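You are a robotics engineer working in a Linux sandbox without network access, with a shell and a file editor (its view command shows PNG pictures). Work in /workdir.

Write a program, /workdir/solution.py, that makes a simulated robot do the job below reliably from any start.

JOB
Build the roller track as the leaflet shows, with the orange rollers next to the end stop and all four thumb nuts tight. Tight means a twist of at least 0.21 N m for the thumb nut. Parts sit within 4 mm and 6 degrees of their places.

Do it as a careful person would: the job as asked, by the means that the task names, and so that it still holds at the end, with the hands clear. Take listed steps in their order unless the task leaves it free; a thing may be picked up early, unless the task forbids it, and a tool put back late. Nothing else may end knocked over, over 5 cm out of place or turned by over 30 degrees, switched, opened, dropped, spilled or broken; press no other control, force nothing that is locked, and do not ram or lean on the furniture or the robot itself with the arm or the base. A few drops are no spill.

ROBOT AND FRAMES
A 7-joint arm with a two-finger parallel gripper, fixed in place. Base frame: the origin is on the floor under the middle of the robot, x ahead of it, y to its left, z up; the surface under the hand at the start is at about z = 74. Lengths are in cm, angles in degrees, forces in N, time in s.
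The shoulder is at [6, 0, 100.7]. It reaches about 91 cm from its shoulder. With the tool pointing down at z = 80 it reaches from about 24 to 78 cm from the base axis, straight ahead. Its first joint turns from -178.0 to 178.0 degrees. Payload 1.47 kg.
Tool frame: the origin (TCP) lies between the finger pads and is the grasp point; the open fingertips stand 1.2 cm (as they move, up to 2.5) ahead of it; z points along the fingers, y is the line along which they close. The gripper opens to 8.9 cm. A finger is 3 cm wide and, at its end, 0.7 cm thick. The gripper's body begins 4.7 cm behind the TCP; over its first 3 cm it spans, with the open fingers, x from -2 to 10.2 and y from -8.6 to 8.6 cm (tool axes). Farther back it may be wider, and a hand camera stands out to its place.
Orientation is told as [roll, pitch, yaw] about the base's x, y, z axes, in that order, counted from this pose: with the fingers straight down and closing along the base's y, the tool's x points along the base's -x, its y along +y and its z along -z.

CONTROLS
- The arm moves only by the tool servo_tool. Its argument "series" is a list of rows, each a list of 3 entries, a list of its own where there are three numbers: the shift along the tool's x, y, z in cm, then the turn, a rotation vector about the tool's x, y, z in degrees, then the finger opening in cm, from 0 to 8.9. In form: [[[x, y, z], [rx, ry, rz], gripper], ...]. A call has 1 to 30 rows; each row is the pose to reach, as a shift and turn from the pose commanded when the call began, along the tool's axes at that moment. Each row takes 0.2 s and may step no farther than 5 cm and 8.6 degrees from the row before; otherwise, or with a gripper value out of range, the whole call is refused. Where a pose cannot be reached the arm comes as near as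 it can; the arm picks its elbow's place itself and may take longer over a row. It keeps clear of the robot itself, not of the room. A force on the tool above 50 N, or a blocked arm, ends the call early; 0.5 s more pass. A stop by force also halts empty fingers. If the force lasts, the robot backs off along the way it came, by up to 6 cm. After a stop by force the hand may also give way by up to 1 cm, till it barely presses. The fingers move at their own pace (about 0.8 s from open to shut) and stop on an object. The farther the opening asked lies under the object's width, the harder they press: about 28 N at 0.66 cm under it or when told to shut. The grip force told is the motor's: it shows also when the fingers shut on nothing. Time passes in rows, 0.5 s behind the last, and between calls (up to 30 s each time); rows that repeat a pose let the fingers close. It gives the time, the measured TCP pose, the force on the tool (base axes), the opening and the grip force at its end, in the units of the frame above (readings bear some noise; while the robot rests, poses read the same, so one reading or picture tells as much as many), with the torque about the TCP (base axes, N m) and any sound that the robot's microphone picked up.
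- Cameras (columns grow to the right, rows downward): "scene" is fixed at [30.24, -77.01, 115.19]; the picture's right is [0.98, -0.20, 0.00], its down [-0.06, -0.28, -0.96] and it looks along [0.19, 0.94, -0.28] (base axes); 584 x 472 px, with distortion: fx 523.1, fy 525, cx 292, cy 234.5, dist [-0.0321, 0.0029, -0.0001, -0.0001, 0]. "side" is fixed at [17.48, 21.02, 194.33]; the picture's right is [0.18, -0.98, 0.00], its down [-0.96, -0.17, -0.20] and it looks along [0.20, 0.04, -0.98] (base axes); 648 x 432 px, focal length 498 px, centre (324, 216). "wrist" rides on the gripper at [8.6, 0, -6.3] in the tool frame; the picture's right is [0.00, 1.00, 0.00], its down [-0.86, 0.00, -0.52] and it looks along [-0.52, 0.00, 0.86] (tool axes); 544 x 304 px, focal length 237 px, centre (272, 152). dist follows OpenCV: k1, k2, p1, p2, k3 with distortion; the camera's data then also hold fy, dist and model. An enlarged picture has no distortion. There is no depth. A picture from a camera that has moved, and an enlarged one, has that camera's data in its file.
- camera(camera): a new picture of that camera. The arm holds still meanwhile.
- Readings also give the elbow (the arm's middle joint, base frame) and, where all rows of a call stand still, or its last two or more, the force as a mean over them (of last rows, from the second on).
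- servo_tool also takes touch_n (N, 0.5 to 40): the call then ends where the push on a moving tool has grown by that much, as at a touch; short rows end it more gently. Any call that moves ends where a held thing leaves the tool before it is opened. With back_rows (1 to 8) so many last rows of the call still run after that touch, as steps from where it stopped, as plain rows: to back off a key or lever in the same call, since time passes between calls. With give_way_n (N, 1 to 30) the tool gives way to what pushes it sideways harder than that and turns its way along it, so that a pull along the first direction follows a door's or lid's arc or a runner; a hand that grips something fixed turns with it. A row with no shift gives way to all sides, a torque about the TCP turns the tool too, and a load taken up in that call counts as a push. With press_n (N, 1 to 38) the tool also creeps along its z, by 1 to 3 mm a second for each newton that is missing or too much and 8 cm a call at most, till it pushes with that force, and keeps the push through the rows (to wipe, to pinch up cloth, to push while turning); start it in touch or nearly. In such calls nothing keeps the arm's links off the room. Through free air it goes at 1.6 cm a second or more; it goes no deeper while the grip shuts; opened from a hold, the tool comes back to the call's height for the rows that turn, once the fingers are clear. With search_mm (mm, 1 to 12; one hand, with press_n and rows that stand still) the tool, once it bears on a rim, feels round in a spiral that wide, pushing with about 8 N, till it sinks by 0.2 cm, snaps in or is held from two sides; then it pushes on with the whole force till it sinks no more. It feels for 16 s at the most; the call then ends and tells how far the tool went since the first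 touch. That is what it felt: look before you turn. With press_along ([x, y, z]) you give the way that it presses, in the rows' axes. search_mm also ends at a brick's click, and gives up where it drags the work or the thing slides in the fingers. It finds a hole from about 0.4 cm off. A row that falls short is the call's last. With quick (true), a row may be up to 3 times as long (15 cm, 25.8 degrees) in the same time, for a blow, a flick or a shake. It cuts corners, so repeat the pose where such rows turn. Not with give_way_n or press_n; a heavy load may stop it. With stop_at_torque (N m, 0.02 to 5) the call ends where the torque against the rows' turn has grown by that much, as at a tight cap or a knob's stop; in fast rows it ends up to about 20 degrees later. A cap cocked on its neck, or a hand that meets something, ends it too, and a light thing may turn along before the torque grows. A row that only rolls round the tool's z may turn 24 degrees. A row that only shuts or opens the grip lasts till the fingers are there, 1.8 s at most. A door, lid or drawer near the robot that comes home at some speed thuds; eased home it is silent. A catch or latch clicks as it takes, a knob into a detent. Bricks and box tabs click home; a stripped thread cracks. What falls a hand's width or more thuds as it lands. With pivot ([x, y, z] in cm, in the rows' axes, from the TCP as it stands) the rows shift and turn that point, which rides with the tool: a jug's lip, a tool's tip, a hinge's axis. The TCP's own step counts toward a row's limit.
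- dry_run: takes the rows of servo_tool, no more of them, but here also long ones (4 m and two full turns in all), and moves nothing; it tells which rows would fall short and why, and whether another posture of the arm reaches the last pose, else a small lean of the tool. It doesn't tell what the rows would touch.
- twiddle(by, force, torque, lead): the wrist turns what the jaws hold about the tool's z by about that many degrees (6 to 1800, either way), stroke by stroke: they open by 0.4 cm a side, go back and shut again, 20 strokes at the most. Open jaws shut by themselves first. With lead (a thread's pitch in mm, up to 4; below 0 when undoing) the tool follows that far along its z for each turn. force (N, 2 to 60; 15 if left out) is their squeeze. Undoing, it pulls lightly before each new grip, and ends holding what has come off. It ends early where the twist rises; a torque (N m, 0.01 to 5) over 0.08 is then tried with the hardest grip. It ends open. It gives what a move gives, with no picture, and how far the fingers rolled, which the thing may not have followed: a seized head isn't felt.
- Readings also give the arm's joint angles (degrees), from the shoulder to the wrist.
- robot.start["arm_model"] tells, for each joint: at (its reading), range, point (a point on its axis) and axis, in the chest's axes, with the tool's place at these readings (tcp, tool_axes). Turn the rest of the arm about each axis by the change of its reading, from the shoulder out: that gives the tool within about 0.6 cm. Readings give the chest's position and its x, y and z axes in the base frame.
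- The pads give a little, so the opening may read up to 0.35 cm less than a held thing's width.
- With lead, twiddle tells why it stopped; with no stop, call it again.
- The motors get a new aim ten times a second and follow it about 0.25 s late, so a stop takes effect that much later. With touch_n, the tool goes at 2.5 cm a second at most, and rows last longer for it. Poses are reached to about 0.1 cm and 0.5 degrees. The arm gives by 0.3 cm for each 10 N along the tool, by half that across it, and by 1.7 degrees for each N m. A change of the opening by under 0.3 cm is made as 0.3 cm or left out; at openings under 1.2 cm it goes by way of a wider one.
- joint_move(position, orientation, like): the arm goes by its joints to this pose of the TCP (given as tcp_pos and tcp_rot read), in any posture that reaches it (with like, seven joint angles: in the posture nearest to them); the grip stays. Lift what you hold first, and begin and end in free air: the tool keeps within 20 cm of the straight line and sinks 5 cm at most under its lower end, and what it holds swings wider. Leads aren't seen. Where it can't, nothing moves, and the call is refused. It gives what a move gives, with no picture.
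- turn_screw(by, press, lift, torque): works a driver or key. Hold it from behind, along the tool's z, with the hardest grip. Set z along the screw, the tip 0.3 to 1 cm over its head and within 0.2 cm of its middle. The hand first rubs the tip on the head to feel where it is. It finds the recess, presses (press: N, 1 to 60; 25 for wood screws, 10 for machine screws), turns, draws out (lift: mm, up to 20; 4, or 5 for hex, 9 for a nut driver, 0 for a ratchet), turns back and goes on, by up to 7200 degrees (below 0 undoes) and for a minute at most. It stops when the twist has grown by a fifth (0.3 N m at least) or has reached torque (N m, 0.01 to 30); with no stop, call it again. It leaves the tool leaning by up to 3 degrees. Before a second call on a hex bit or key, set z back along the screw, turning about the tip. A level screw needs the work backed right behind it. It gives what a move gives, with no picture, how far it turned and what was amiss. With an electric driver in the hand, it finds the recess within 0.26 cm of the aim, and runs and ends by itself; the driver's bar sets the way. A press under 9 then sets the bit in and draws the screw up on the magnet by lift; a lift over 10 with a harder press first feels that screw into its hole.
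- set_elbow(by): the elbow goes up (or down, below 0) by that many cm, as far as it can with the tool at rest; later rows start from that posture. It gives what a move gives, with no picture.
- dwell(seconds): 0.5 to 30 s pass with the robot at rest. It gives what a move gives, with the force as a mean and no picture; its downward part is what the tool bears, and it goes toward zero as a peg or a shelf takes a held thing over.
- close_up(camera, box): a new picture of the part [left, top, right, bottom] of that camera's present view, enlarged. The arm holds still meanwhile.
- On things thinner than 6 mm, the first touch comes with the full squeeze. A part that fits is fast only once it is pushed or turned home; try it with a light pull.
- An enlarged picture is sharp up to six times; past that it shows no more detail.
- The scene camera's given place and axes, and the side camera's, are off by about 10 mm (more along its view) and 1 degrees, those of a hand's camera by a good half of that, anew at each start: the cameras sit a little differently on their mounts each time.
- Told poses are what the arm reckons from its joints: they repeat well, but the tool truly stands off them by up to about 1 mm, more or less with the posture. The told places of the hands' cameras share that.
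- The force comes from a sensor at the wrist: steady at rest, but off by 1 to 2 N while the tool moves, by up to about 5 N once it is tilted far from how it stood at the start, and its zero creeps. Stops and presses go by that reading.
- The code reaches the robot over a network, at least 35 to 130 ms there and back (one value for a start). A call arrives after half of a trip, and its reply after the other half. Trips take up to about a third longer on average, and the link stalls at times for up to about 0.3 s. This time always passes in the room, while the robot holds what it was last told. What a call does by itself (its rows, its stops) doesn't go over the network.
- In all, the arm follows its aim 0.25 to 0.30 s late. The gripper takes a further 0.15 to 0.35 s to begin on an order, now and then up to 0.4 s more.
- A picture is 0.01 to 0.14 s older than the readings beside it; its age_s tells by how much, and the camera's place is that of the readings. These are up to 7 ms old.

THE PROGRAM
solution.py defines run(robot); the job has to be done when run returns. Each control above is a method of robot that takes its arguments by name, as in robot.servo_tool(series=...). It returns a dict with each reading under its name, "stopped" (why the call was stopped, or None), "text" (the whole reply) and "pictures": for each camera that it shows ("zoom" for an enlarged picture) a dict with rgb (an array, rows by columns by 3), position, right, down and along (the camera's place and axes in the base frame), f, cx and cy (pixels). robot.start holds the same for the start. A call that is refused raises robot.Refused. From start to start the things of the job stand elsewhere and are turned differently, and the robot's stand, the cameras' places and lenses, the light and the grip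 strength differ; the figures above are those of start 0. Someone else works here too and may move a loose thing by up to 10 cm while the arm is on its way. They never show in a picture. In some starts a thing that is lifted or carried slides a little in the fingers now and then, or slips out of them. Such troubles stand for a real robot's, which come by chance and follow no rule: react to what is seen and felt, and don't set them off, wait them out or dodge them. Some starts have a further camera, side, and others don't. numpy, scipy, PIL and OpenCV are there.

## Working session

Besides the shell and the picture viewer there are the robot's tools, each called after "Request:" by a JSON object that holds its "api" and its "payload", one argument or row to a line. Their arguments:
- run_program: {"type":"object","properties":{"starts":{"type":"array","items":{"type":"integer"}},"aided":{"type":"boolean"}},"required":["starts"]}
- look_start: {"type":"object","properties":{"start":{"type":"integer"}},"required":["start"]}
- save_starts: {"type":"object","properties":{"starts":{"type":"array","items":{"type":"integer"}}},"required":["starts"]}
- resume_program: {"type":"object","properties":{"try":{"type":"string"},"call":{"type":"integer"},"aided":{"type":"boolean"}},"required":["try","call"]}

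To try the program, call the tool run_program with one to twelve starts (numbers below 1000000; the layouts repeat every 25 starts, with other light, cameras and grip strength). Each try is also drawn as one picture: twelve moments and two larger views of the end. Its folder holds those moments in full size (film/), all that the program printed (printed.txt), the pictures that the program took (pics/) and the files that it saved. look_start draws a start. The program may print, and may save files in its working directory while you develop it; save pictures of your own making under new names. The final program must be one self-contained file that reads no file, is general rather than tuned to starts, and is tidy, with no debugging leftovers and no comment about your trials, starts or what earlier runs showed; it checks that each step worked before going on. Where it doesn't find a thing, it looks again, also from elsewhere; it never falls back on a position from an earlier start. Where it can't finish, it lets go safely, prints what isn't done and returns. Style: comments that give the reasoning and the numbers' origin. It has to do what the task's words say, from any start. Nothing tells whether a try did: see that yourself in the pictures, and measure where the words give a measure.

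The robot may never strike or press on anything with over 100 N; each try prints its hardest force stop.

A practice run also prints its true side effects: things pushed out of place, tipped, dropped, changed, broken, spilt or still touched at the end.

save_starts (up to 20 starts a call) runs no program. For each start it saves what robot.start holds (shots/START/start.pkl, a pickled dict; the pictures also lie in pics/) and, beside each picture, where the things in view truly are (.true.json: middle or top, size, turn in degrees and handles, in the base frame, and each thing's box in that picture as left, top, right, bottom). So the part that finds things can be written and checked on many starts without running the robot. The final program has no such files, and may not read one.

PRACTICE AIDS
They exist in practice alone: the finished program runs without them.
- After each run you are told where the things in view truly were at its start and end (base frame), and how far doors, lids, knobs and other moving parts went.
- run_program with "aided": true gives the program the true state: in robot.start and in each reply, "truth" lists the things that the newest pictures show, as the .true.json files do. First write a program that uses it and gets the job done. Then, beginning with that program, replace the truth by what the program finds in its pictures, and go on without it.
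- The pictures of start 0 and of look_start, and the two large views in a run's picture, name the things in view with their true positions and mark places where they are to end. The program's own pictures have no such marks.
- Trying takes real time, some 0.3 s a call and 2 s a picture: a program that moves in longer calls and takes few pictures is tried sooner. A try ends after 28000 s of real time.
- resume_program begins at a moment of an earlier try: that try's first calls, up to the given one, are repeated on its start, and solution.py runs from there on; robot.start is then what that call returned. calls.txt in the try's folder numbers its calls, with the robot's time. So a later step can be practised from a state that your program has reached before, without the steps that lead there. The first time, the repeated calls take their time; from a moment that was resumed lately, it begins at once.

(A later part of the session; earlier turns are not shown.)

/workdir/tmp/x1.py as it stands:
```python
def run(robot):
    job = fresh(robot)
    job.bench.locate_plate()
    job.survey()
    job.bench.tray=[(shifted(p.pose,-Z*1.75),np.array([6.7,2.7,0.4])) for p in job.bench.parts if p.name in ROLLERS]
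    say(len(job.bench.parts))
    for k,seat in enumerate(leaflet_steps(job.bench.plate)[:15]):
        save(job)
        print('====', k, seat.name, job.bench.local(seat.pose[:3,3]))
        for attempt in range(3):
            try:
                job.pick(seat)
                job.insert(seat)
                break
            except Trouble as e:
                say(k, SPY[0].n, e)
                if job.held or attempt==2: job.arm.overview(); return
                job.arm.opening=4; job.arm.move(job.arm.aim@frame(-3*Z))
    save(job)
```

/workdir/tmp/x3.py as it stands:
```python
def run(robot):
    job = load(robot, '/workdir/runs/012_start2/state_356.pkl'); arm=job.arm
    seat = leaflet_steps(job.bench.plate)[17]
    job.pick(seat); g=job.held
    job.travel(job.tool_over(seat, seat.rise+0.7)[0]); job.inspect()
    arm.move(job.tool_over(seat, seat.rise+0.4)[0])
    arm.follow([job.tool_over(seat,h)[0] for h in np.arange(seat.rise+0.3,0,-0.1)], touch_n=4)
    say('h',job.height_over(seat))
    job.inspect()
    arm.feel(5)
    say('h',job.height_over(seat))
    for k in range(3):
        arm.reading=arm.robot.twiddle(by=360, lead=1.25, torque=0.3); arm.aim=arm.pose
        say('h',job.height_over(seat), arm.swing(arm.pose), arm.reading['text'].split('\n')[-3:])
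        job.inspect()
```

```bash
cd /workdir; cat mk.sh; wc -l src/*.py tmp/dev.py tmp/x1.py tmp/x3.py; cat src/a_geom.py src/b_parts.py
```

```text
#!/bin/bash
# usage: mk.sh [experiment]  - builds solution.py, with the harness if an experiment is named
cd /workdir
if [ -n "$1" ]; then cat src/[a-y]_*.py tmp/dev.py tmp/$1.py > solution.py; else cat src/[a-z]_*.py > solution.py; fi
python3 -m py_compile solution.py && rm -rf __pycache__
  121 src/a_geom.py
  165 src/b_parts.py
  277 src/c_vision.py
  166 src/d_arm.py
  111 src/e_bench.py
  127 src/f_plan.py
  135 src/g_job.py
   84 tmp/dev.py
   19 tmp/x1.py
   15 tmp/x3.py
 1220 total
"""Builds the roller track in the leaflet's order: rails, steel rollers, orange rollers,
end stop, sleeves, guide bars, thumb nuts.

Everything is measured with the wrist camera.  Its mount is first calibrated on the base
plate; then each part is found by colour, located by fitting its edges, measured again in
the fingers just before it goes in, and checked by touch and by sight once it is in.
Lengths are in cm, angles in degrees, forces in N, torques in N m.
"""
import itertools

import cv2
import numpy as np
from scipy.ndimage import gaussian_filter1d
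from scipy.optimize import least_squares
from scipy.spatial.transform import Rotation

X, Y, Z = np.eye(3)
inv = np.linalg.inv
norm = np.linalg.norm


class Trouble(Exception):
    """A step went wrong in a way that a fresh look and another go may mend."""


# ---------------------------------------------------------------- poses (4 x 4 matrices)

def rot(vector):
    return Rotation.from_rotvec(np.array(vector, float), degrees=True).as_matrix()


def rotvec(matrix):
    return Rotation.from_matrix(matrix).as_rotvec(degrees=True)


def frame(place=(0, 0, 0), axes=np.eye(3)):
    pose = np.eye(4)
    pose[:3, :3], pose[:3, 3] = axes, place
    return pose


def shifted(pose, by):
    return frame(pose[:3, 3] + by, pose[:3, :3])


def apply(pose, points):
    return np.asarray(points, float) @ pose[:3, :3].T + pose[:3, 3]


def unit(vectors):
    return vectors / np.maximum(norm(vectors, axis=-1, keepdims=True), 1e-9)


def wrap(angle):
    return (angle + 180) % 360 - 180


def bearing(vector):
    return np.degrees(np.arctan2(vector[1], vector[0]))


def angle_between(a, b):
    return np.degrees(np.arccos(np.clip(unit(a) @ unit(b), -1, 1)))


def gap(a, b):
    """Distance and angle between two poses."""
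    return norm(a[:3, 3] - b[:3, 3]), norm(rotvec(a[:3, :3].T @ b[:3, :3]))


def tool_axes(heading, pitch=0.0, roll=0.0):
    """Fingers down and the camera's side towards `heading`; pitch swings the fingers
    towards that side, roll swings them to its left."""
    return rot(Z * heading) @ rot(X * roll) @ rot(-Y * pitch) @ np.diag([1.0, -1, -1])


# ---------------------------------------------------------------- boxes: (pose, half sizes)

def box(x0, x1, y0, y1, z0, z1):
    low, high = np.array([x0, y0, z0], float), np.array([x1, y1, z1], float)
    return frame((low + high) / 2), abs(high - low) / 2


def placed(pose, boxes):
    return [(pose @ own, half) for own, half in boxes]


def skin(boxes, step=0.7):
    """Points all over the faces of the boxes."""
    points = []
    for pose, half in boxes:
        grid = np.meshgrid(*[np.linspace(-h, h, int(np.ceil(2 * h / step)) + 1) for h in half])
        grid = np.stack(grid, -1).reshape(-1, 3)
        points.append(apply(pose, grid[(abs(grid) > half - 1e-6).any(1)]))
    return np.vstack(points)


def clearances(points, boxes, enough=1.0):
    """The least distance from the points to each box (below 0 inside), up to `enough`."""
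    result = np.full(len(boxes), enough)
    low, high = points.min(0) - enough, points.max(0) + enough
    for k, (pose, half) in enumerate(boxes):
        extent = abs(pose[:3, :3]) @ half
        if (pose[:3, 3] + extent > low).all() and (pose[:3, 3] - extent < high).all():
            near = points[points[:, 2] < pose[2, 3] + extent[2] + enough]
            out = abs((near - pose[:3, 3]) @ pose[:3, :3]) - half
            result[k] = (norm(np.maximum(out, 0), axis=1) + np.minimum(out.max(1), 0)).min(initial=enough)
    return result


def hidden(points, eye, boxes):
    """Which of the points have one of the boxes between them and the eye."""
    result = np.zeros(len(points), bool)
    for pose, half in boxes:
        start = (eye - pose[:3, 3]) @ pose[:3, :3]
        way = (points - eye) @ pose[:3, :3] + 1e-12
        a, b = (-half - start) / way, (half - start) / way
        enter, leave = np.minimum(a, b).max(1), np.maximum(a, b).min(1)
        result |= (enter < leave) & (enter < 0.995) & (leave > 0)
    return result


# ---------------------------------------------------------------- the kit and the hand
# All sizes are the kit's own, measured in enlarged pictures.  A part's frame has its origin
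# in the part's middle, x along a long part and z up.  The plate's frame lies in the middle
# of its top face, with x along the arrow.

PLATE_THICKNESS = 0.8
STUD_X, STUD_Y, STUD_HEIGHT = 15.0, 8.5, 9.9
STUDS = [(x, y) for y in (STUD_Y, -STUD_Y) for x in (-STUD_X, STUD_X)]
SLOTS = 4.6 * (np.arange(6) - 2.5)
RAIL_HEIGHT, SLEEVE_HEIGHT, BAR_HEIGHT, NUT_HEIGHT, STOP_HEIGHT = 3.6, 3.0, 1.6, 1.6, 6.2
ROLLER_RADIUS, ROLLER_AXIS_HEIGHT = 1.35, 2.7
TRAY_THICKNESS = 0.8
ARROW = [(-12, -0.9), (2, -0.9), (2, -2.7), (8, 0), (2, 2.7), (2, 0.9), (-12, 0.9)]


class Shape:
    """The edges by which a thing is located, as sample points with their tangents and the
    normals of the two faces that meet there."""

    def __init__(self, half, core):
        self.half = np.array(half, float)
        self.core = [(frame(), np.array(core, float))]  # solid: it hides the edges behind it
        self.samples = np.zeros((0, 4, 3))
        self.cylinders = []

    def add(self, *columns):
        self.samples = np.concatenate([self.samples, np.stack(np.broadcast_arrays(*columns), 1)])

    def line(self, a, b, face, other, count=None):
        a, b = np.array(a, float), np.array(b, float)
        share = np.linspace(0.15, 0.85, count or int(np.clip(norm(b - a), 6, 24)))
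        self.add(a + share[:, None] * (b - a), unit(b - a), face, other)

    def circle(self, middle, face, radius, rim=False, count=24):
        """A circle on a face: a hole's mouth, or with `rim` the end of a cylinder."""
        angle = np.linspace(0, 2 * np.pi, count, endpoint=False)[:, None]
        out = np.cos(angle) * Y + np.sin(angle) * np.cross(face, Y)
        self.add(middle + radius * out, np.cross(face, out), face, out if rim else face)

    def block(self, middle=(0, 0, 0), top=True):
        for along in range(3):
            for i, j in itertools.product((-1, 1), repeat=2):
                face, other = i * np.eye(3)[along - 1], j * np.eye(3)[along - 2]
                if top or max(face[2], other[2]) < 1:
                    centre, way = middle + (face + other) * self.half, np.eye(3)[along] * self.half
                    self.line(centre - way, centre + way, face, other)

    def cylinder(self, a, b, radius, count):
        self.cylinders.append((np.array(a, float), np.array(b, float), radius, count))

    def edges(self, pose, eye, screens):
        """Points and tangents of the edges that the eye sees, in the thing's own frame."""
        own_eye = apply(inv(pose), eye)
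        point, tangent, face, other = self.samples.transpose(1, 0, 2)
        sight = unit(own_eye - point)
        facing = np.maximum((face * sight).sum(1), (other * sight).sum(1)) > 0.03
        points, tangents = [point[facing]], [tangent[facing]]
        for a, b, radius, count in self.cylinders:  # a cylinder's outline depends on the eye
            axis = unit(b - a)
            across = own_eye - a - (own_eye - a) @ axis * axis
            if norm(across) > 1.5 * radius:
                sine = radius / norm(across)
                for side in (-1, 1):
                    out = sine * unit(across) + side * np.sqrt(1 - sine ** 2) * np.cross(axis, unit(across))
                    points.append(a + np.linspace(0.1, 0.9, count)[:, None] * (b - a) + radius * out)
                    tangents.append(np.tile(axis, (count, 1)))
        points, tangents = np.vstack(points), np.vstack(tangents)
        seen = ~hidden(apply(pose, points), eye, list(screens) + placed(pose, self.core))
        return points[seen], tangents[seen]


def plate_shape():
    shape = Shape((17, 10, PLATE_THICKNESS / 2), (0, 0, 0))
    shape.block(middle=-Z * PLATE_THICKNESS / 2)
    for a, b in zip(ARROW, ARROW[1:] + ARROW[:1]):
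        shape.line((*a, 0.02), (*b, 0.02), Z, Z, count=20)
    for x, y in STUDS:
        shape.cylinder((x, y, 0), (x, y, STUD_HEIGHT), 0.4, 12)
    return shape


def rail_shape():
    top = RAIL_HEIGHT / 2
    shape = Shape((16.5, 1.0, top), (16.4, 0.9, 0.6))
    shape.block(top=False)
    # The top is a row of teeth; with its chamfers a slot is 1.4 wide.
    for a, b in zip([-16.5, *(SLOTS + 0.7)], [*(SLOTS - 0.7), 16.5]):
        for side in (-1, 1):
            shape.line((a, side, top), (b, side, top), Z, side * Y)
        for x in (a, b):
            shape.line((x, -1, top), (x, 1, top), Z, Z)
    for x, face in itertools.product((-STUD_X, STUD_X), (Z, -Z)):
        shape.circle(x * X + top * face, face, 0.46)
    return shape


def bar_shape():
    shape = Shape((16.5, 1.1, BAR_HEIGHT / 2), (16.4, 1.0, 0.7))
    shape.block()
    for x, face in itertools.product((-STUD_X, STUD_X), (Z, -Z)):
        shape.circle(x * X + BAR_HEIGHT / 2 * face, face, 0.46)
    return shape


def stop_shape():
    shape = Shape((6.0, 0.8, STOP_HEIGHT / 2), (5.9, 0.7, 3.0))
    shape.block()
    return shape


def roller_shape():
    shape = Shape((9.3, ROLLER_RADIUS, ROLLER_RADIUS), (7.2, 0.9, 0.9))
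    shape.cylinder(-7.1 * X, 7.1 * X, 1.4, 24)  # its skin shows a little over the size that is felt
    for end in (X, -X):
        shape.circle(7.1 * end, end, 1.4, rim=True)
        shape.circle(7.3 * end, end, 1.1)  # the black bearing
        shape.cylinder(7.4 * end, 9.2 * end, 0.25, 3)  # the axle
        shape.circle(9.3 * end, end, 0.25, rim=True, count=12)
    return shape


def ring_shape(radius, height, bore):
    shape = Shape((radius, radius, height / 2), (0.65 * radius, 0.65 * radius, height / 2 - 0.1))
    shape.cylinder(-Z * height / 2, Z * height / 2, radius, 8)
    for face in (Z, -Z):
        shape.circle(face * height / 2, face, radius, rim=True, count=32)
        shape.circle(face * height / 2, face, bore)
    return shape


PLATE = plate_shape()
SHAPES = {'rail': rail_shape(), 'steel roller': roller_shape(), 'orange roller': roller_shape(),
          'end stop': stop_shape(), 'sleeve': ring_shape(1.0, SLEEVE_HEIGHT, 0.44),
          'bar': bar_shape(), 'nut': ring_shape(1.47, NUT_HEIGHT, 0.42)}
COUNTS = {'rail': 2, 'steel roller': 4, 'orange roller': 2, 'end stop': 1, 'sleeve': 4,
          'bar': 2, 'nut': 4}
RINGS = ('sleeve', 'nut')
ROLLERS = ('steel roller', 'orange roller')


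def fingertip(opening):
    """How far the tips stand ahead of the TCP: the fingers swing on links 5.5 long."""
    return np.sqrt(5.5 ** 2 - (opening / 2 - 0.9) ** 2) - 3.0


def finger_boxes(opening):
    tip, boxes = fingertip(opening), []
    for side in (-1, 1):
        pad = side * opening / 2
        boxes += [box(-1.6, 1.6, pad, pad + side * 0.7, tip - 0.9, tip),
                  box(-1.6, 1.6, pad, pad + side * 1.35, tip - 4.0, tip - 0.9),
                  box(-1.6, 1.6, pad, pad + side * 2.3, tip - 5.0, tip - 4.0),
                  box(-1.2, 1.2, pad, pad + side * 3.6, tip - 6.0, tip - 5.0),
                  box(-1.0, 1.0, pad, pad + side * 5.1, tip - 9.0, tip - 6.0)]
    return boxes


HAND = [box(-2.7, 2.7, -5.2, 5.2, -8.0, -4.7), box(-3.8, 3.8, -5.2, 5.2, -15.0, -8.0),
        box(7.5, 11.8, -1.5, 1.5, -10.8, -5.8),  # the camera
        box(3.0, 8.6, -0.7, 0.7, -13.0, -8.5),  # its stalk
        box(-6.0, -3.0, -2.5, 2.5, -12.5, -8.2),  # the box on the other side
        box(-5.0, 5.0, -5.0, 5.0, -28.0, -15.0)]  # the wrist

HAND_SKIN = skin(HAND, 1.2)
```

```bash
cd /workdir; cat src/c_vision.py
```

```text
# ---------------------------------------------------------------- seeing

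class View:
    """An enlarged wrist picture (these have no distortion) and where it was taken."""

    def __init__(self, picture, mount, tool_to_camera, opening):
        self.rgb = picture['rgb'].astype(np.float32)
        self.size = np.array(self.rgb.shape[1::-1])
        self.focal = picture['f']
        self.centre = np.array([picture['cx'], picture['cy']]) - 0.5  # told from the pixel's corner
        self.told = camera_pose(picture)
        self.tool = self.told @ inv(tool_to_camera)
        self.fingers = placed(self.tool, finger_boxes(opening))
        self.correct(mount)

    def correct(self, mount):
        self.pose = self.told @ mount
        self.eye = self.pose[:3, 3]

    def project(self, points):
        local = (points - self.eye) @ self.pose[:3, :3]
        return self.centre + self.focal * local[..., :2] / np.maximum(local[..., 2:], 0.1)

    def inside(self, pixels, margin=0):
        return ((pixels > margin) & (pixels < self.size - 1 - margin)).all(-1)

    def edges(self, shape, pose, screens):
        """The shape's edge points in this picture: in its own frame, in pixels, the
        normals in the picture and the pixels per cm there."""
        own, tangents = shape.edges(pose, self.eye, self.fingers + list(screens))
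        points = apply(pose, own)
        pixels = self.project(points)
        way = unit(self.project(apply(pose, own + 0.01 * tangents)) - pixels)
        scale = self.focal / np.maximum((points - self.eye) @ self.pose[:3, 2], 0.1)
        keep = self.inside(pixels, 4)
        return own[keep], pixels[keep], way[keep, ::-1] * [1, -1], scale[keep]

    def nearest_edges(self, pixels, normals, span):
        """The sharpest change of colour along each normal, nearer ones preferred, and
        whether it stands out from the grain (about 1 level a pixel)."""
        steps = np.arange(-span - 2, span + 2.1, 0.5)
        at = (pixels[:, None] + steps[:, None] * normals[:, None]).astype(np.float32)
        along = (normals[:, None, ::-1] * [1, -1]).astype(np.float32)
        profile = sum(cv2.remap(self.rgb, at + k * along, None, cv2.INTER_LINEAR,
                                borderMode=cv2.BORDER_REPLICATE) for k in (-1.5, 0, 1.5)) / 3
        slope = 2 * norm(gaussian_filter1d(profile, 2, axis=1, order=1, mode='nearest'), axis=2)
        peak = (slope >= np.roll(slope, 1, 1)) & (slope > np.roll(slope, -1, 1)) & (abs(steps) <= span)
        merit = peak * np.sqrt(slope) * np.exp(-(steps / span) ** 2)
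        best, row = np.clip(merit.argmax(1), 1, len(steps) - 2), np.arange(len(pixels))
        a, b, c = slope[row, best - 1], slope[row, best], slope[row, best + 1]
        offset = steps[best] + 0.25 * np.clip((a - c) / np.minimum(a - 2 * b + c, -1e-6), -1, 1)
        return pixels + offset[:, None] * normals, peak[row, best] & (b > 2.5)


def camera_pose(picture):
    axes = np.array([picture['right'], picture['down'], picture['along']], float).T
    return frame(picture['position'], Rotation.from_matrix(axes).as_matrix())


class Matches:
    """Edge points of a shape paired with the edges found near them in one view."""

    def __init__(self, view, shape, pose, span, screens=()):
        own, pixels, normals, scale = view.edges(shape, pose, screens)
        self.view, self.expected, found = view, len(own), np.zeros(len(own), bool)
        if len(own):
            pixels, found = view.nearest_edges(pixels, normals, max(2.5, span * np.median(scale)))
        self.own, self.pixels, self.normals, self.scale = own[found], pixels[found], normals[found], scale[found]

    def misses(self, pose):
        """How far, in cm, the model's edges lie from those found."""
        return ((self.view.project(apply(pose, self.own)) - self.pixels) * self.normals).sum(1) / self.scale


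def varied(pose, axes, change):
    """The pose after a shift along and a turn about the given axes (six numbers)."""
    return frame(pose[:3, 3] + axes @ change[:3], rot(axes @ change[3:]) @ pose[:3, :3])


def search(shape, pose, views, spans, axes=np.eye(3), screens=(), step=0.12):
    """The pose on a grid (within +-spans) whose edges lie best on the pictures' edges."""
    lever = np.radians(max(shape.half.max() * 0.7, 2.0))
    counts = np.ceil(np.array(spans) * np.repeat([1, lever], 3) / step).astype(int)
    ranges = [np.linspace(-s, s, 2 * n + 1) for s, n in zip(spans, counts)]
    shifts, turns = (np.array(list(itertools.product(*r))) for r in (ranges[:3], ranges[3:]))
    score = np.zeros((len(turns), len(shifts)))
    for view in views:
        own, _, normals, scale = view.edges(shape, pose, screens)
        if len(own) < 5:
            continue
        shrink = min(1.0, 1.5 / (step * np.median(scale)))  # a grid step becomes 1.5 pixels
        small = cv2.resize(view.rgb, None, fx=shrink, fy=shrink, interpolation=cv2.INTER_AREA)
        small = cv2.GaussianBlur(small, (0, 0), 0.7)
        dx, dy = (cv2.Sobel(small, -1, *order) / 8 for order in ((1, 0), (0, 1)))
        # Edge strength across 12 directions, levelled so that a faint edge counts too.
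        strength = np.stack([norm(dx * np.cos(a) + dy * np.sin(a), axis=2) for a in np.arange(12) * np.pi / 12])
        strength = np.pad(strength / (strength + 8), ((0, 0), (1, 1), (1, 1)), constant_values=0.2)
        direction = np.round(np.arctan2(normals[:, 1], normals[:, 0]) * 12 / np.pi).astype(int) % 12
        for k, turn in enumerate(turns):
            points = apply(varied(pose, axes, np.r_[0, 0, 0, turn]), own) + (shifts @ axes.T)[:, None]
            at = np.clip((view.project(points) + 0.5) * shrink + 1, 0, np.array(strength.shape[:0:-1]) - 1).astype(int)
            score[k] += strength[direction, at[..., 1], at[..., 0]].sum(1)
    # Where the pictures cannot tell, the pose stays as it was.
    score *= 1 - 0.01 * norm(shifts, axis=1) - 0.01 * lever * norm(turns, axis=1)[:, None]
    if not score.any():
        return pose
    k, j = np.unravel_index(score.argmax(), score.shape)
    return varied(pose, axes, np.r_[shifts[j], turns[k]])


def refine(shape, pose, views, leeway, axes=np.eye(3), screens=()):
    """Fits the edges to a fraction of a pixel.  `leeway` tells how far each of the six
    freedoms may plausibly be off (0: not at all).  Gives the pose and the share of its
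    edge points that were found where it puts them."""
    leeway, first = np.array(leeway, float), pose
    free = np.eye(6)[leeway > 0] * leeway
    change = np.zeros(len(free))
    for span in (0.2, 0.12, 0.07):
        matches = [Matches(view, shape, pose, span, screens) for view in views]

        def misses(values):
            trial = varied(first, axes, values @ free)
            return np.concatenate([m.misses(trial) for m in matches] + [0.03 * values])

        change = least_squares(misses, change, loss='cauchy', f_scale=span / 3, max_nfev=15).x
        pose = varied(first, axes, change @ free)
    good = sum((abs(m.misses(pose)) < np.maximum(0.04, 0.9 / m.scale)).sum() for m in matches)
    return pose, good / max(sum(m.expected for m in matches), 25)


def reconcile(sightings, plate):
    """A first guess at the plate and the mount, from where each view saw the plate."""
    marks = skin([box(-15, 15, -8, 8, 0, 1)], 15)

    def unpack(values):
        return varied(plate, np.eye(3), np.r_[values[6:9], 0, 0, values[9]]), frame(values[:3], rot(values[3:6]))

    def misses(values):
        trial, mount = unpack(values)
        return np.concatenate([apply(told @ mount @ seen - trial, marks).ravel() for told, seen in sightings]
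                              + [0.03 * values[:6]])

    return unpack(least_squares(misses, np.zeros(10), loss='soft_l1', f_scale=0.05).x)


def calibrate(views, plate, mount):
    """Solves for the camera's true mount and the level plate's pose together."""
    def unpack(values):
        new_mount = mount @ frame(values[:3], rot(values[3:6]))
        for view in views:
            view.correct(new_mount)
        return varied(plate, np.eye(3), np.r_[values[6:9], 0, 0, values[9]]), new_mount

    def misses(values):
        trial = unpack(values)[0]
        return np.concatenate([m.misses(trial) for m in matches] + [0.03 * values[:6]])

    unpack(np.zeros(10))
    for span in (0.3, 0.15, 0.08):
        matches = [Matches(view, PLATE, plate, span) for view in views]
        solution = least_squares(misses, np.zeros(10), loss='cauchy', f_scale=span / 3, max_nfev=20)
        plate, mount = unpack(solution.x)
    return plate, mount, np.median(abs(solution.fun))


def colour_mask(view, name):
    """Where the picture has a part's colour.  Hue and saturation hold in light and shade;
    the wood lies at hue 25 to 30 with a saturation of 0.4 to 0.5."""
    hue, saturation, value = cv2.split(cv2.cvtColor(cv2.GaussianBlur(view.rgb, (0, 0), 0.8) / 255, cv2.COLOR_RGB2HSV))
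    wood = (abs(hue - 28) < 10) & (abs(saturation - 0.46) < 0.15)
    bright = value / (np.median(value[wood]) if wood.mean() > 0.03 else 0.5)
    masks = {'rail': (abs(hue - 220) < 20) & (saturation > 0.3),
             'bar': (abs(hue - 46) < 10) & (saturation > 0.55),
             'orange roller': (abs(hue - 15.5) < 5.5) & (saturation > 0.63),
             'end stop': (abs(wrap(hue + 1)) < 10) & (saturation > 0.45),
             'steel roller': (saturation < 0.27) & (bright > 0.4),
             'sleeve': (saturation < 0.22) & (bright > 1.15),
             'nut': (saturation < 0.27) & (bright < 0.72)}
    return masks[name].astype(np.float32)


CELL = 0.2  # of the maps seen from above


class Map:
    """The views' colour masks laid onto a level plane, as if seen from straight above."""

    def __init__(self, views, low, high):
        self.views, self.low = views, np.array(low[:2], float)
        self.grid = np.stack(np.meshgrid(*[np.arange(a, b, CELL) for a, b in zip(low[:2], high[:2])]), -1)

    def of(self, name, height):
        points = np.dstack([self.grid, np.full(self.grid.shape[:2], height)])
        total, weights = np.zeros((2, *self.grid.shape[:2]), np.float32)
        for view in self.views:
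            pixels = view.project(points)
            weight = view.inside(pixels) * (unit(view.eye - points)[..., 2] ** 6)  # steep views count most
            free = np.ones(view.rgb.shape[:2], np.float32)
            for finger in view.fingers:
                cv2.fillConvexPoly(free, cv2.convexHull(view.project(skin([finger], 9)).astype(np.int32)), 0)
            pixels = pixels.astype(np.float32)
            weight *= cv2.remap(free, pixels, None, cv2.INTER_NEAREST)
            total += weight * cv2.remap(colour_mask(view, name), pixels, None, cv2.INTER_LINEAR)
            weights += weight
        return total / np.maximum(weights, 1e-6)

    def peaks(self, image, length, width, bore, count):
        """Places and headings at which a patch of this size (a ring, given a bore) is
        filled and its surroundings are not."""
        reach = int(np.hypot(length, width) / 2 / CELL) + 6
        u, v = np.meshgrid(*[np.arange(-reach, reach + 1) * CELL] * 2)
        best, heading = np.full(image.shape, -1.0), np.zeros(image.shape)
        for angle in [0] if bore else np.arange(0, 180, max(2.5, 60 / length)):
            c, s = np.cos(np.radians(angle)), np.sin(np.radians(angle))
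            if bore:
                out = np.maximum(np.hypot(u, v) - width / 2, bore - np.hypot(u, v))
            else:
                out = np.maximum(abs(c * u + s * v) - length / 2, abs(c * v - s * u) - width / 2)
            inner, outer = out < -0.1, (out > 0.2) & (out < 0.9)
            score = cv2.filter2D(image, -1, (inner / inner.sum() - outer / outer.sum()).astype(np.float32),
                                 borderType=cv2.BORDER_REPLICATE)
            heading[score > best] = angle
            best = np.maximum(best, score)
        found = []
        while len(found) < count and best.max() > 0.4:
            at = np.unravel_index(best.argmax(), best.shape)
            found.append((self.grid[at], heading[at], best[at]))
            local = (self.grid - self.grid[at]) @ rot(Z * heading[at])[:2, :2]
            best[(abs(local) < [0.9 * length, 0.9 * width]).all(-1)] = -1
        return found


def find_plate(views, bench):
    """The plate's pose by its white arrow, or None."""
    for view in views:
        plan = Map([view], view.eye - 70, view.eye + 70)
        count, labels = cv2.connectedComponents((plan.of('sleeve', bench + PLATE_THICKNESS) > 0.5).astype(np.uint8))
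        for label in np.flatnonzero(abs(np.bincount(labels.ravel()) * CELL ** 2 - 42) < 16):  # the arrow's area
            points = plan.grid[labels == label]
            middle = points.mean(0)
            way = np.linalg.svd(points - middle, full_matrices=False)[2][0]
            along, across = (points - middle) @ way, (points - middle) @ [-way[1], way[0]]
            if abs(np.ptp(along) - 19.5) > 3 or abs(np.ptp(across) - 5.2) > 1.5:
                continue
            way *= np.sign(along[abs(across) > 1.5].mean())  # the barbs lie towards the head
            # The arrow's centre of area lies 1.5 behind the plate's middle.
            pose = frame([*(middle + 1.5 * way), bench + PLATE_THICKNESS], rot(Z * bearing(way)))
            pose, quality = match_plate([view], pose)
            if quality > 0.45:
                return pose
    return None


def match_plate(views, pose):
    """The plate as these views alone show it, whatever the mount's error."""
    pose = search(PLATE, pose, views, (2.1, 2.1, 1.5, 0, 0, 2), step=0.3)
    pose = search(PLATE, pose, views, (0.3, 0.3, 0.45, 0, 0, 0.6), step=0.15)
    return refine(PLATE, pose, views, (1, 1, 1, 1, 1, 1))


class Part:
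    def __init__(self, name, pose):
        self.name, self.pose, self.shape = name, pose, SHAPES[name]
        self.fitted = False  # whether it is in its place on the track

    @property
    def place(self):
        return self.pose[:3, 3]

    def boxes(self, pose=None):
        if self.name in ROLLERS:  # four slats make an octagon
            own = [(frame(axes=rot(X * 45 * k)), np.array([7.35, 1.3, 0.5])) for k in range(4)]
            own.append(box(-9.3, 9.3, -0.25, 0.25, -0.25, 0.25))
        else:
            own = [(frame(), self.shape.half)]
        return placed(self.pose if pose is None else pose, own)
```

```bash
cd /workdir; cat src/d_arm.py src/e_bench.py
```

```text
# ---------------------------------------------------------------- moving

class Arm:
    """The arm in base-frame poses.  Rows count from the commanded pose, so that is kept."""

    def __init__(self, robot):
        self.robot, self.reading = robot, robot.start
        self.model = {key: np.array(value) for key, value in robot.start['arm_model'].items()}
        self.chest = frame(robot.start['chest position'], np.array(robot.start['chest axes']).T)
        self.rest = frame(self.model['tcp'], Rotation.from_matrix(self.model['tool_axes'].T).as_matrix())
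        self.shoulder = apply(self.chest, self.model['point'][1])
        self.aim = self.chest @ self.rest
        self.opening = min(8.9, self.width)
        self.tool_to_camera = inv(self.aim) @ camera_pose(robot.start['pictures']['wrist'])
        self.mount = np.eye(4)  # from the camera's told pose to its true one

    @property
    def pose(self):
        turn = Rotation.from_euler('xyz', self.reading['tcp_rot'], degrees=True).as_matrix()
        return frame(self.reading['tcp_pos'], turn @ np.diag([-1.0, 1, -1]))

    @property
    def width(self):
        return self.reading['gripper_width']

    @property
    def force(self):
        return np.array(self.reading['force'])

    @property
    def moment(self):
        return np.array(self.reading['moment'])

    def outward(self, place):
        return bearing(place - self.shoulder)

    def swing(self, pose):
        """The camera's heading, counted from straight away from the robot.  The last joint
        ends 175 degrees either way from there."""
        return wrap(bearing(pose[:3, 0]) - self.outward(pose[:3, 3]))

    def joints_for(self, pose):
        """Joint angles with the elbow up and over the line to the hand, or None."""
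        goal = inv(self.chest) @ pose
        joints = np.array([self.outward(pose[:3, 3]), 20, 0, 90, 0, 65, -self.swing(pose)])
        for _ in range(40):
            chain, axes, pivots = np.eye(4), [], []
            turns = Rotation.from_rotvec(self.model['axis'] * (joints - self.model['at'])[:, None], degrees=True)
            for axis, pivot, turn in zip(self.model['axis'], self.model['point'], turns.as_matrix()):
                axes.append(chain[:3, :3] @ axis)
                pivots.append(apply(chain, pivot))
                chain = chain @ frame(pivot - turn @ pivot, turn)
            tool = chain @ self.rest
            error = np.r_[(goal - tool)[:3, 3] / 30, np.radians(rotvec(goal[:3, :3] @ tool[:3, :3].T))]
            if norm(error) < 1e-3:
                low, high = self.model['range'].T
                return joints if ((joints > low + 5) & (joints < high - 5)).all() else None
            jacobian = np.c_[np.cross(axes, tool[:3, 3] - pivots) / 30, axes].T
            step = jacobian.T @ np.linalg.solve(jacobian @ jacobian.T + 0.002 * np.eye(6), error)
            joints = joints + np.degrees(step) * min(1, 0.4 / norm(step))
        return None

    def spare(self, pose):
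        """How much farther the arm could stretch.  By the arm's model, upper arm and forearm
        make 64.88, and the wrist lies 24.68 up the tool's axis and 7.6 beside it."""
        way = pose[:3, 3] - 24.68 * pose[:3, 2] - self.shoulder
        along = way @ pose[:3, 2]
        return 64.88 - np.hypot(along, np.sqrt(way @ way - along ** 2) - 7.6)

    def reaches(self, pose, spare=1.0):
        """Whether the pose has reach to spare and keeps the wrist bent (straight, it is singular)."""
        if self.spare(pose) < spare or abs(self.swing(pose)) > 140:
            return False
        joints = self.joints_for(pose)
        return joints is not None and joints[5] > 22

    def between(self, start, end, step):
        """Poses along a straight line; the hand turns the way that its last joint allows."""
        turn = wrap(self.outward(end[:3, 3]) - self.outward(start[:3, 3])) + self.swing(end) - self.swing(start)
        lean = rotvec(start[:3, :3].T @ rot(-Z * turn) @ end[:3, :3])
        way = end[:3, 3] - start[:3, 3]
        count = int(np.ceil(max(norm(way) / step, (abs(turn) + norm(lean)) / min(8.0, 2.5 * step), 1e-6)))
        return [frame(start[:3, 3] + way * k, rot(Z * turn * k) @ start[:3, :3] @ rot(lean * k))
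                for k in np.arange(1, count + 1) / count]

    def path(self, goals, step):
        return [pose for a, b in zip([self.aim, *goals], goals) for pose in self.between(a, b, step)]

    def follow(self, poses, **options):
        """Runs through the poses, one a row.  Tells why it stopped early, if it did."""
        while poses:
            rows = []
            for pose in poses[:30]:
                change = inv(self.aim) @ pose
                rows.append([change[:3, 3].tolist(), rotvec(change[:3, :3]).tolist(), float(self.opening)])
                if norm(rows[-1][1]) > 160:
                    break
            self.reading = self.robot.servo_tool(series=rows, **options)
            if self.reading['stopped']:
                self.aim = self.pose
                return self.reading['stopped']
            self.aim, poses = poses[len(rows) - 1], poses[len(rows):]
        return None

    def move(self, *goals, step=3.5, **options):
        """Through free air and to rest: the last pose is held while the arm catches up."""
        stopped = self.follow(self.path(goals, step) + [goals[-1]] * 3, **options)
        distance, angle = gap(self.pose, goals[-1])
        if stopped or distance > 0.5 or angle > 2:
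            self.aim = self.pose
            raise Trouble(stopped or 'the arm fell short')
        # Every stop shifts the commanded pose a little; at rest the readings show where it is.
        error = inv(self.aim) @ self.pose
        self.aim = self.aim @ frame(0.6 * error[:3, 3], rot(0.6 * rotvec(error[:3, :3])))

    def feel(self, force, **options):
        """Presses straight down with this force."""
        down = (-Z @ self.aim[:3, :3]).tolist()
        stopped = self.follow([self.aim] * 5, press_n=force, press_along=down, **options)
        self.aim = self.pose
        return stopped

    def grip(self, opening):
        self.opening = opening
        self.follow([self.aim] * 4)

    def unwind(self, pose):
        """To a pose high in free air, with the joints in their plain posture."""
        turn = Rotation.from_matrix(pose[:3, :3] @ np.diag([-1.0, 1, -1])).as_euler('xyz', degrees=True)
        self.reading = self.robot.joint_move(position=pose[:3, 3].tolist(), orientation=turn.tolist(),
                                             like=self.joints_for(pose).tolist())
        self.aim = pose
        self.move(pose)

    def facing(self, target, distance, swing=0, pitch=31):
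        """A tool pose from which the camera looks at the target (at pitch 31, straight down).
        Where that is out of reach, the hand leans outwards or inwards as far as it has to."""
        away = self.outward(target)
        for lean in sorted(range(-60, 61, 4), key=abs):
            axes = rot(-lean * rot(Z * away)[:, 1]) @ tool_axes(away + swing, pitch)
            pose = frame(target - axes @ (self.tool_to_camera[:3, 3] + distance * self.tool_to_camera[:3, 2]), axes)
            if self.reaches(pose):
                return pose
        raise Trouble('no viewpoint within reach')

    def picture(self, left, top, right, bottom):
        reply = self.robot.close_up(camera='wrist', box=[float(v) for v in (left, top, right, bottom)])
        return View(reply['pictures']['zoom'], self.mount, self.tool_to_camera, self.width)

    def overview(self, tiles=1):
        """All that the camera sees; in more tiles it shows more detail."""
        size = np.array(self.robot.start['pictures']['wrist']['rgb'].shape[1::-1])
        tile = size * min(1, 1.04 / tiles)  # tiles overlap a little
        corners = itertools.product(*np.linspace((0, 0), size - tile, tiles).T)
        return [self.picture(*corner, *(corner + tile)) for corner in corners]

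    def close_up(self, boxes):
        """A picture just large enough for as much of the boxes as is in sight."""
        whole = View(self.robot.start['pictures']['wrist'], self.mount, self.tool_to_camera, self.width)
        whole.told = self.pose @ self.tool_to_camera
        whole.correct(self.mount)
        pixels = np.clip(whole.project(skin(boxes, 3)), 0, whole.size)
        half = whole.size * np.clip((np.ptp(pixels, axis=0) / whole.size).max() + 0.03, 1 / 5, 1) / 2
        middle = np.clip((pixels.min(0) + pixels.max(0)) / 2, half, whole.size - half)
        return self.picture(*(middle - half), *(middle + half))


# ---------------------------------------------------------------- knowing the bench

# For each part: length, width and bore of the patch of colour that it shows from above.
PATCHES = {'rail': (33, 2.0, 0), 'bar': (33, 2.2, 0), 'end stop': (12, 1.6, 0),
           'steel roller': (14.5, 2.7, 0), 'orange roller': (14.5, 2.7, 0),
           'sleeve': (2.0, 2.0, 0.3), 'nut': (3.0, 3.0, 0.3)}
BENCH_TOP = box(-60, 60, -27.5, 30, -4, -PLATE_THICKNESS)  # around the plate, as far as parts may lie
# The leaflet is 42 wide and leans back by 30 degrees; this is all the room it may take up.
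LEAFLET = frame((-2, 12.5, -PLATE_THICKNESS), rot(-X * 30)) @ frame((0, 10, 16)), np.array([28.0, 10, 16])
FIXTURES = [BENCH_TOP, LEAFLET, box(-17, 17, -10, 10, -PLATE_THICKNESS, 0),
            *[box(x - 0.4, x + 0.4, y - 0.4, y + 0.4, 0, STUD_HEIGHT) for x, y in STUDS],
            *[box(13.5, 16.5, 4.0 * side, 6.7 * side, 0, 2.6) for side in (-1, 1)]]  # the stop's brackets


class Bench:
    """Where the plate and the parts are."""

    def __init__(self, arm):
        self.arm = arm
        self.level = 74.0  # as told; the calibration measures it
        self.plate = None
        self.parts = []
        self.tray = []

    def local(self, points):
        return apply(inv(self.plate), points)

    def loose(self, name):
        return [part for part in self.parts if part.name == name and not part.fitted]

    def obstacles(self, without=None):
        return (placed(self.plate, FIXTURES) + self.tray
                + [piece for part in self.parts if part is not without for piece in part.boxes()])

    def locate_plate(self):
        arm = self.arm
        arm.opening = 0.8  # nearly shut, the fingers hide least
        arm.move(shifted(arm.aim, Z * max(2, self.level + 42 - arm.aim[2, 3])))
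        for k, heading in enumerate((10, -30, 50, -70, 90, 30, -10, -50, 70)):
            target = np.r_[(arm.shoulder + 52 * rot(Z * heading)[:, 0])[:2], self.level]
            (arm.move if k else arm.unwind)(arm.facing(target, 52))
            plate = find_plate(arm.overview(), self.level)
            if plate is not None:
                return self.calibrate(frame([*plate[:2, 3], self.level + PLATE_THICKNESS],
                                            rot(Z * bearing(plate[:3, 0]))))
        raise Trouble('the base plate is not to be seen')

    def calibrate(self, plate):
        """The plate is seen from eight sides; only the true mount makes all views agree."""
        arm, views, sightings = self.arm, [], []
        for along, distance, swing, pitch in ((-14, 36, 0, 25), (4, 34, 100, 28), (-4, 27, 70, 0),
                                              (-10, 26, 0, 0), (10, 26, 0, 0), (4, 27, -70, 0),
                                              (-4, 34, -100, 28), (14, 36, 0, 25)):
            arm.move(arm.facing(apply(plate, along * X), distance, swing, pitch))
            pair = [arm.close_up(placed(plate, [box(0, x, -11, 11, 0, 3)])) for x in (-18, 18)]
            seen, quality = match_plate(pair, plate)
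            if quality > 0.45:
                views += pair
                sightings.append((pair[0].told, inv(pair[0].pose) @ seen))
        if len(sightings) < 5:
            raise Trouble('the base plate was not seen well enough')
        self.plate, arm.mount, miss = calibrate(views, *reconcile(sightings, plate))
        self.level = self.plate[2, 3] - PLATE_THICKNESS
        if miss > 0.06:  # twice what a good calibration leaves
            raise Trouble('the views of the base plate disagree')

    def recognise(self, views):
        """Brings the loose parts up to date: those in sight are checked, missing ones sought."""
        for part in [part for part in self.parts if not part.fitted]:
            screens = self.obstacles(part)
            top = apply(part.pose, [Z * part.shape.half[2]])
            if any(view.inside(view.project(top), 15) & ~hidden(top, view.eye, view.fingers + screens) for view in views):
                pose, quality = self.measure(part, views)
                if quality < 0.45:
                    self.parts.remove(part)
        corners = apply(self.plate, skin([BENCH_TOP], 999))
        plan = Map(views, corners.min(0), corners.max(0))
        for name, shape in SHAPES.items():
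            missing = COUNTS[name] - sum(part.name == name for part in self.parts)
            if missing:
                height = self.level + (TRAY_THICKNESS + ROLLER_RADIUS if name in ROLLERS else 2 * shape.half[2])
                peaks = plan.peaks(plan.of(name, height), *PATCHES[name], COUNTS[name] + 6)
                found = [self.examine(name, views, *peak) for peak in peaks]
                for merit, part in sorted(found, key=lambda entry: -entry[0]):
                    if merit > 1.15 and missing and self.vacant(part):
                        self.parts.append(part)
                        missing -= 1

    def examine(self, name, views, place, heading, colour):
        """A patch of colour as a part, and how well colour and edges bear that out (0 to 2)."""
        raised = name in ROLLERS or (abs(self.local([*place, 0])[:2]) < [17, 10]).all()
        part = Part(name, frame([*place, self.level + raised * TRAY_THICKNESS + SHAPES[name].half[2]],
                                rot(Z * heading)))
        if not self.vacant(part):
            return 0, part
        spans = (0.6, 0.6, 0, 0, 0, 0) if name in RINGS else (1.5, 0.9, 0, 0, 0, 3)
        part.pose = search(part.shape, part.pose, views, spans, part.pose[:3, :3], step=0.15)
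        part.pose, quality = self.measure(part, views)
        return (colour + quality) * (quality > 0.45), part

    def vacant(self, part):
        """Whether a part can lie there: on the bench, and not inside something known."""
        x, y, _ = self.local(part.place)
        things = self.obstacles(part)[1:]
        return abs(x) < 60 and -27.5 < y < 30 and clearances(part.place[None], things).min() > 0.5

    def measure(self, part, views, rise=0.0):
        leeway = (1, 1, rise, 0, 0, 0 if part.name in RINGS else 2)
        return refine(part.shape, part.pose, views, leeway, screens=self.obstacles(part)[1:])
```

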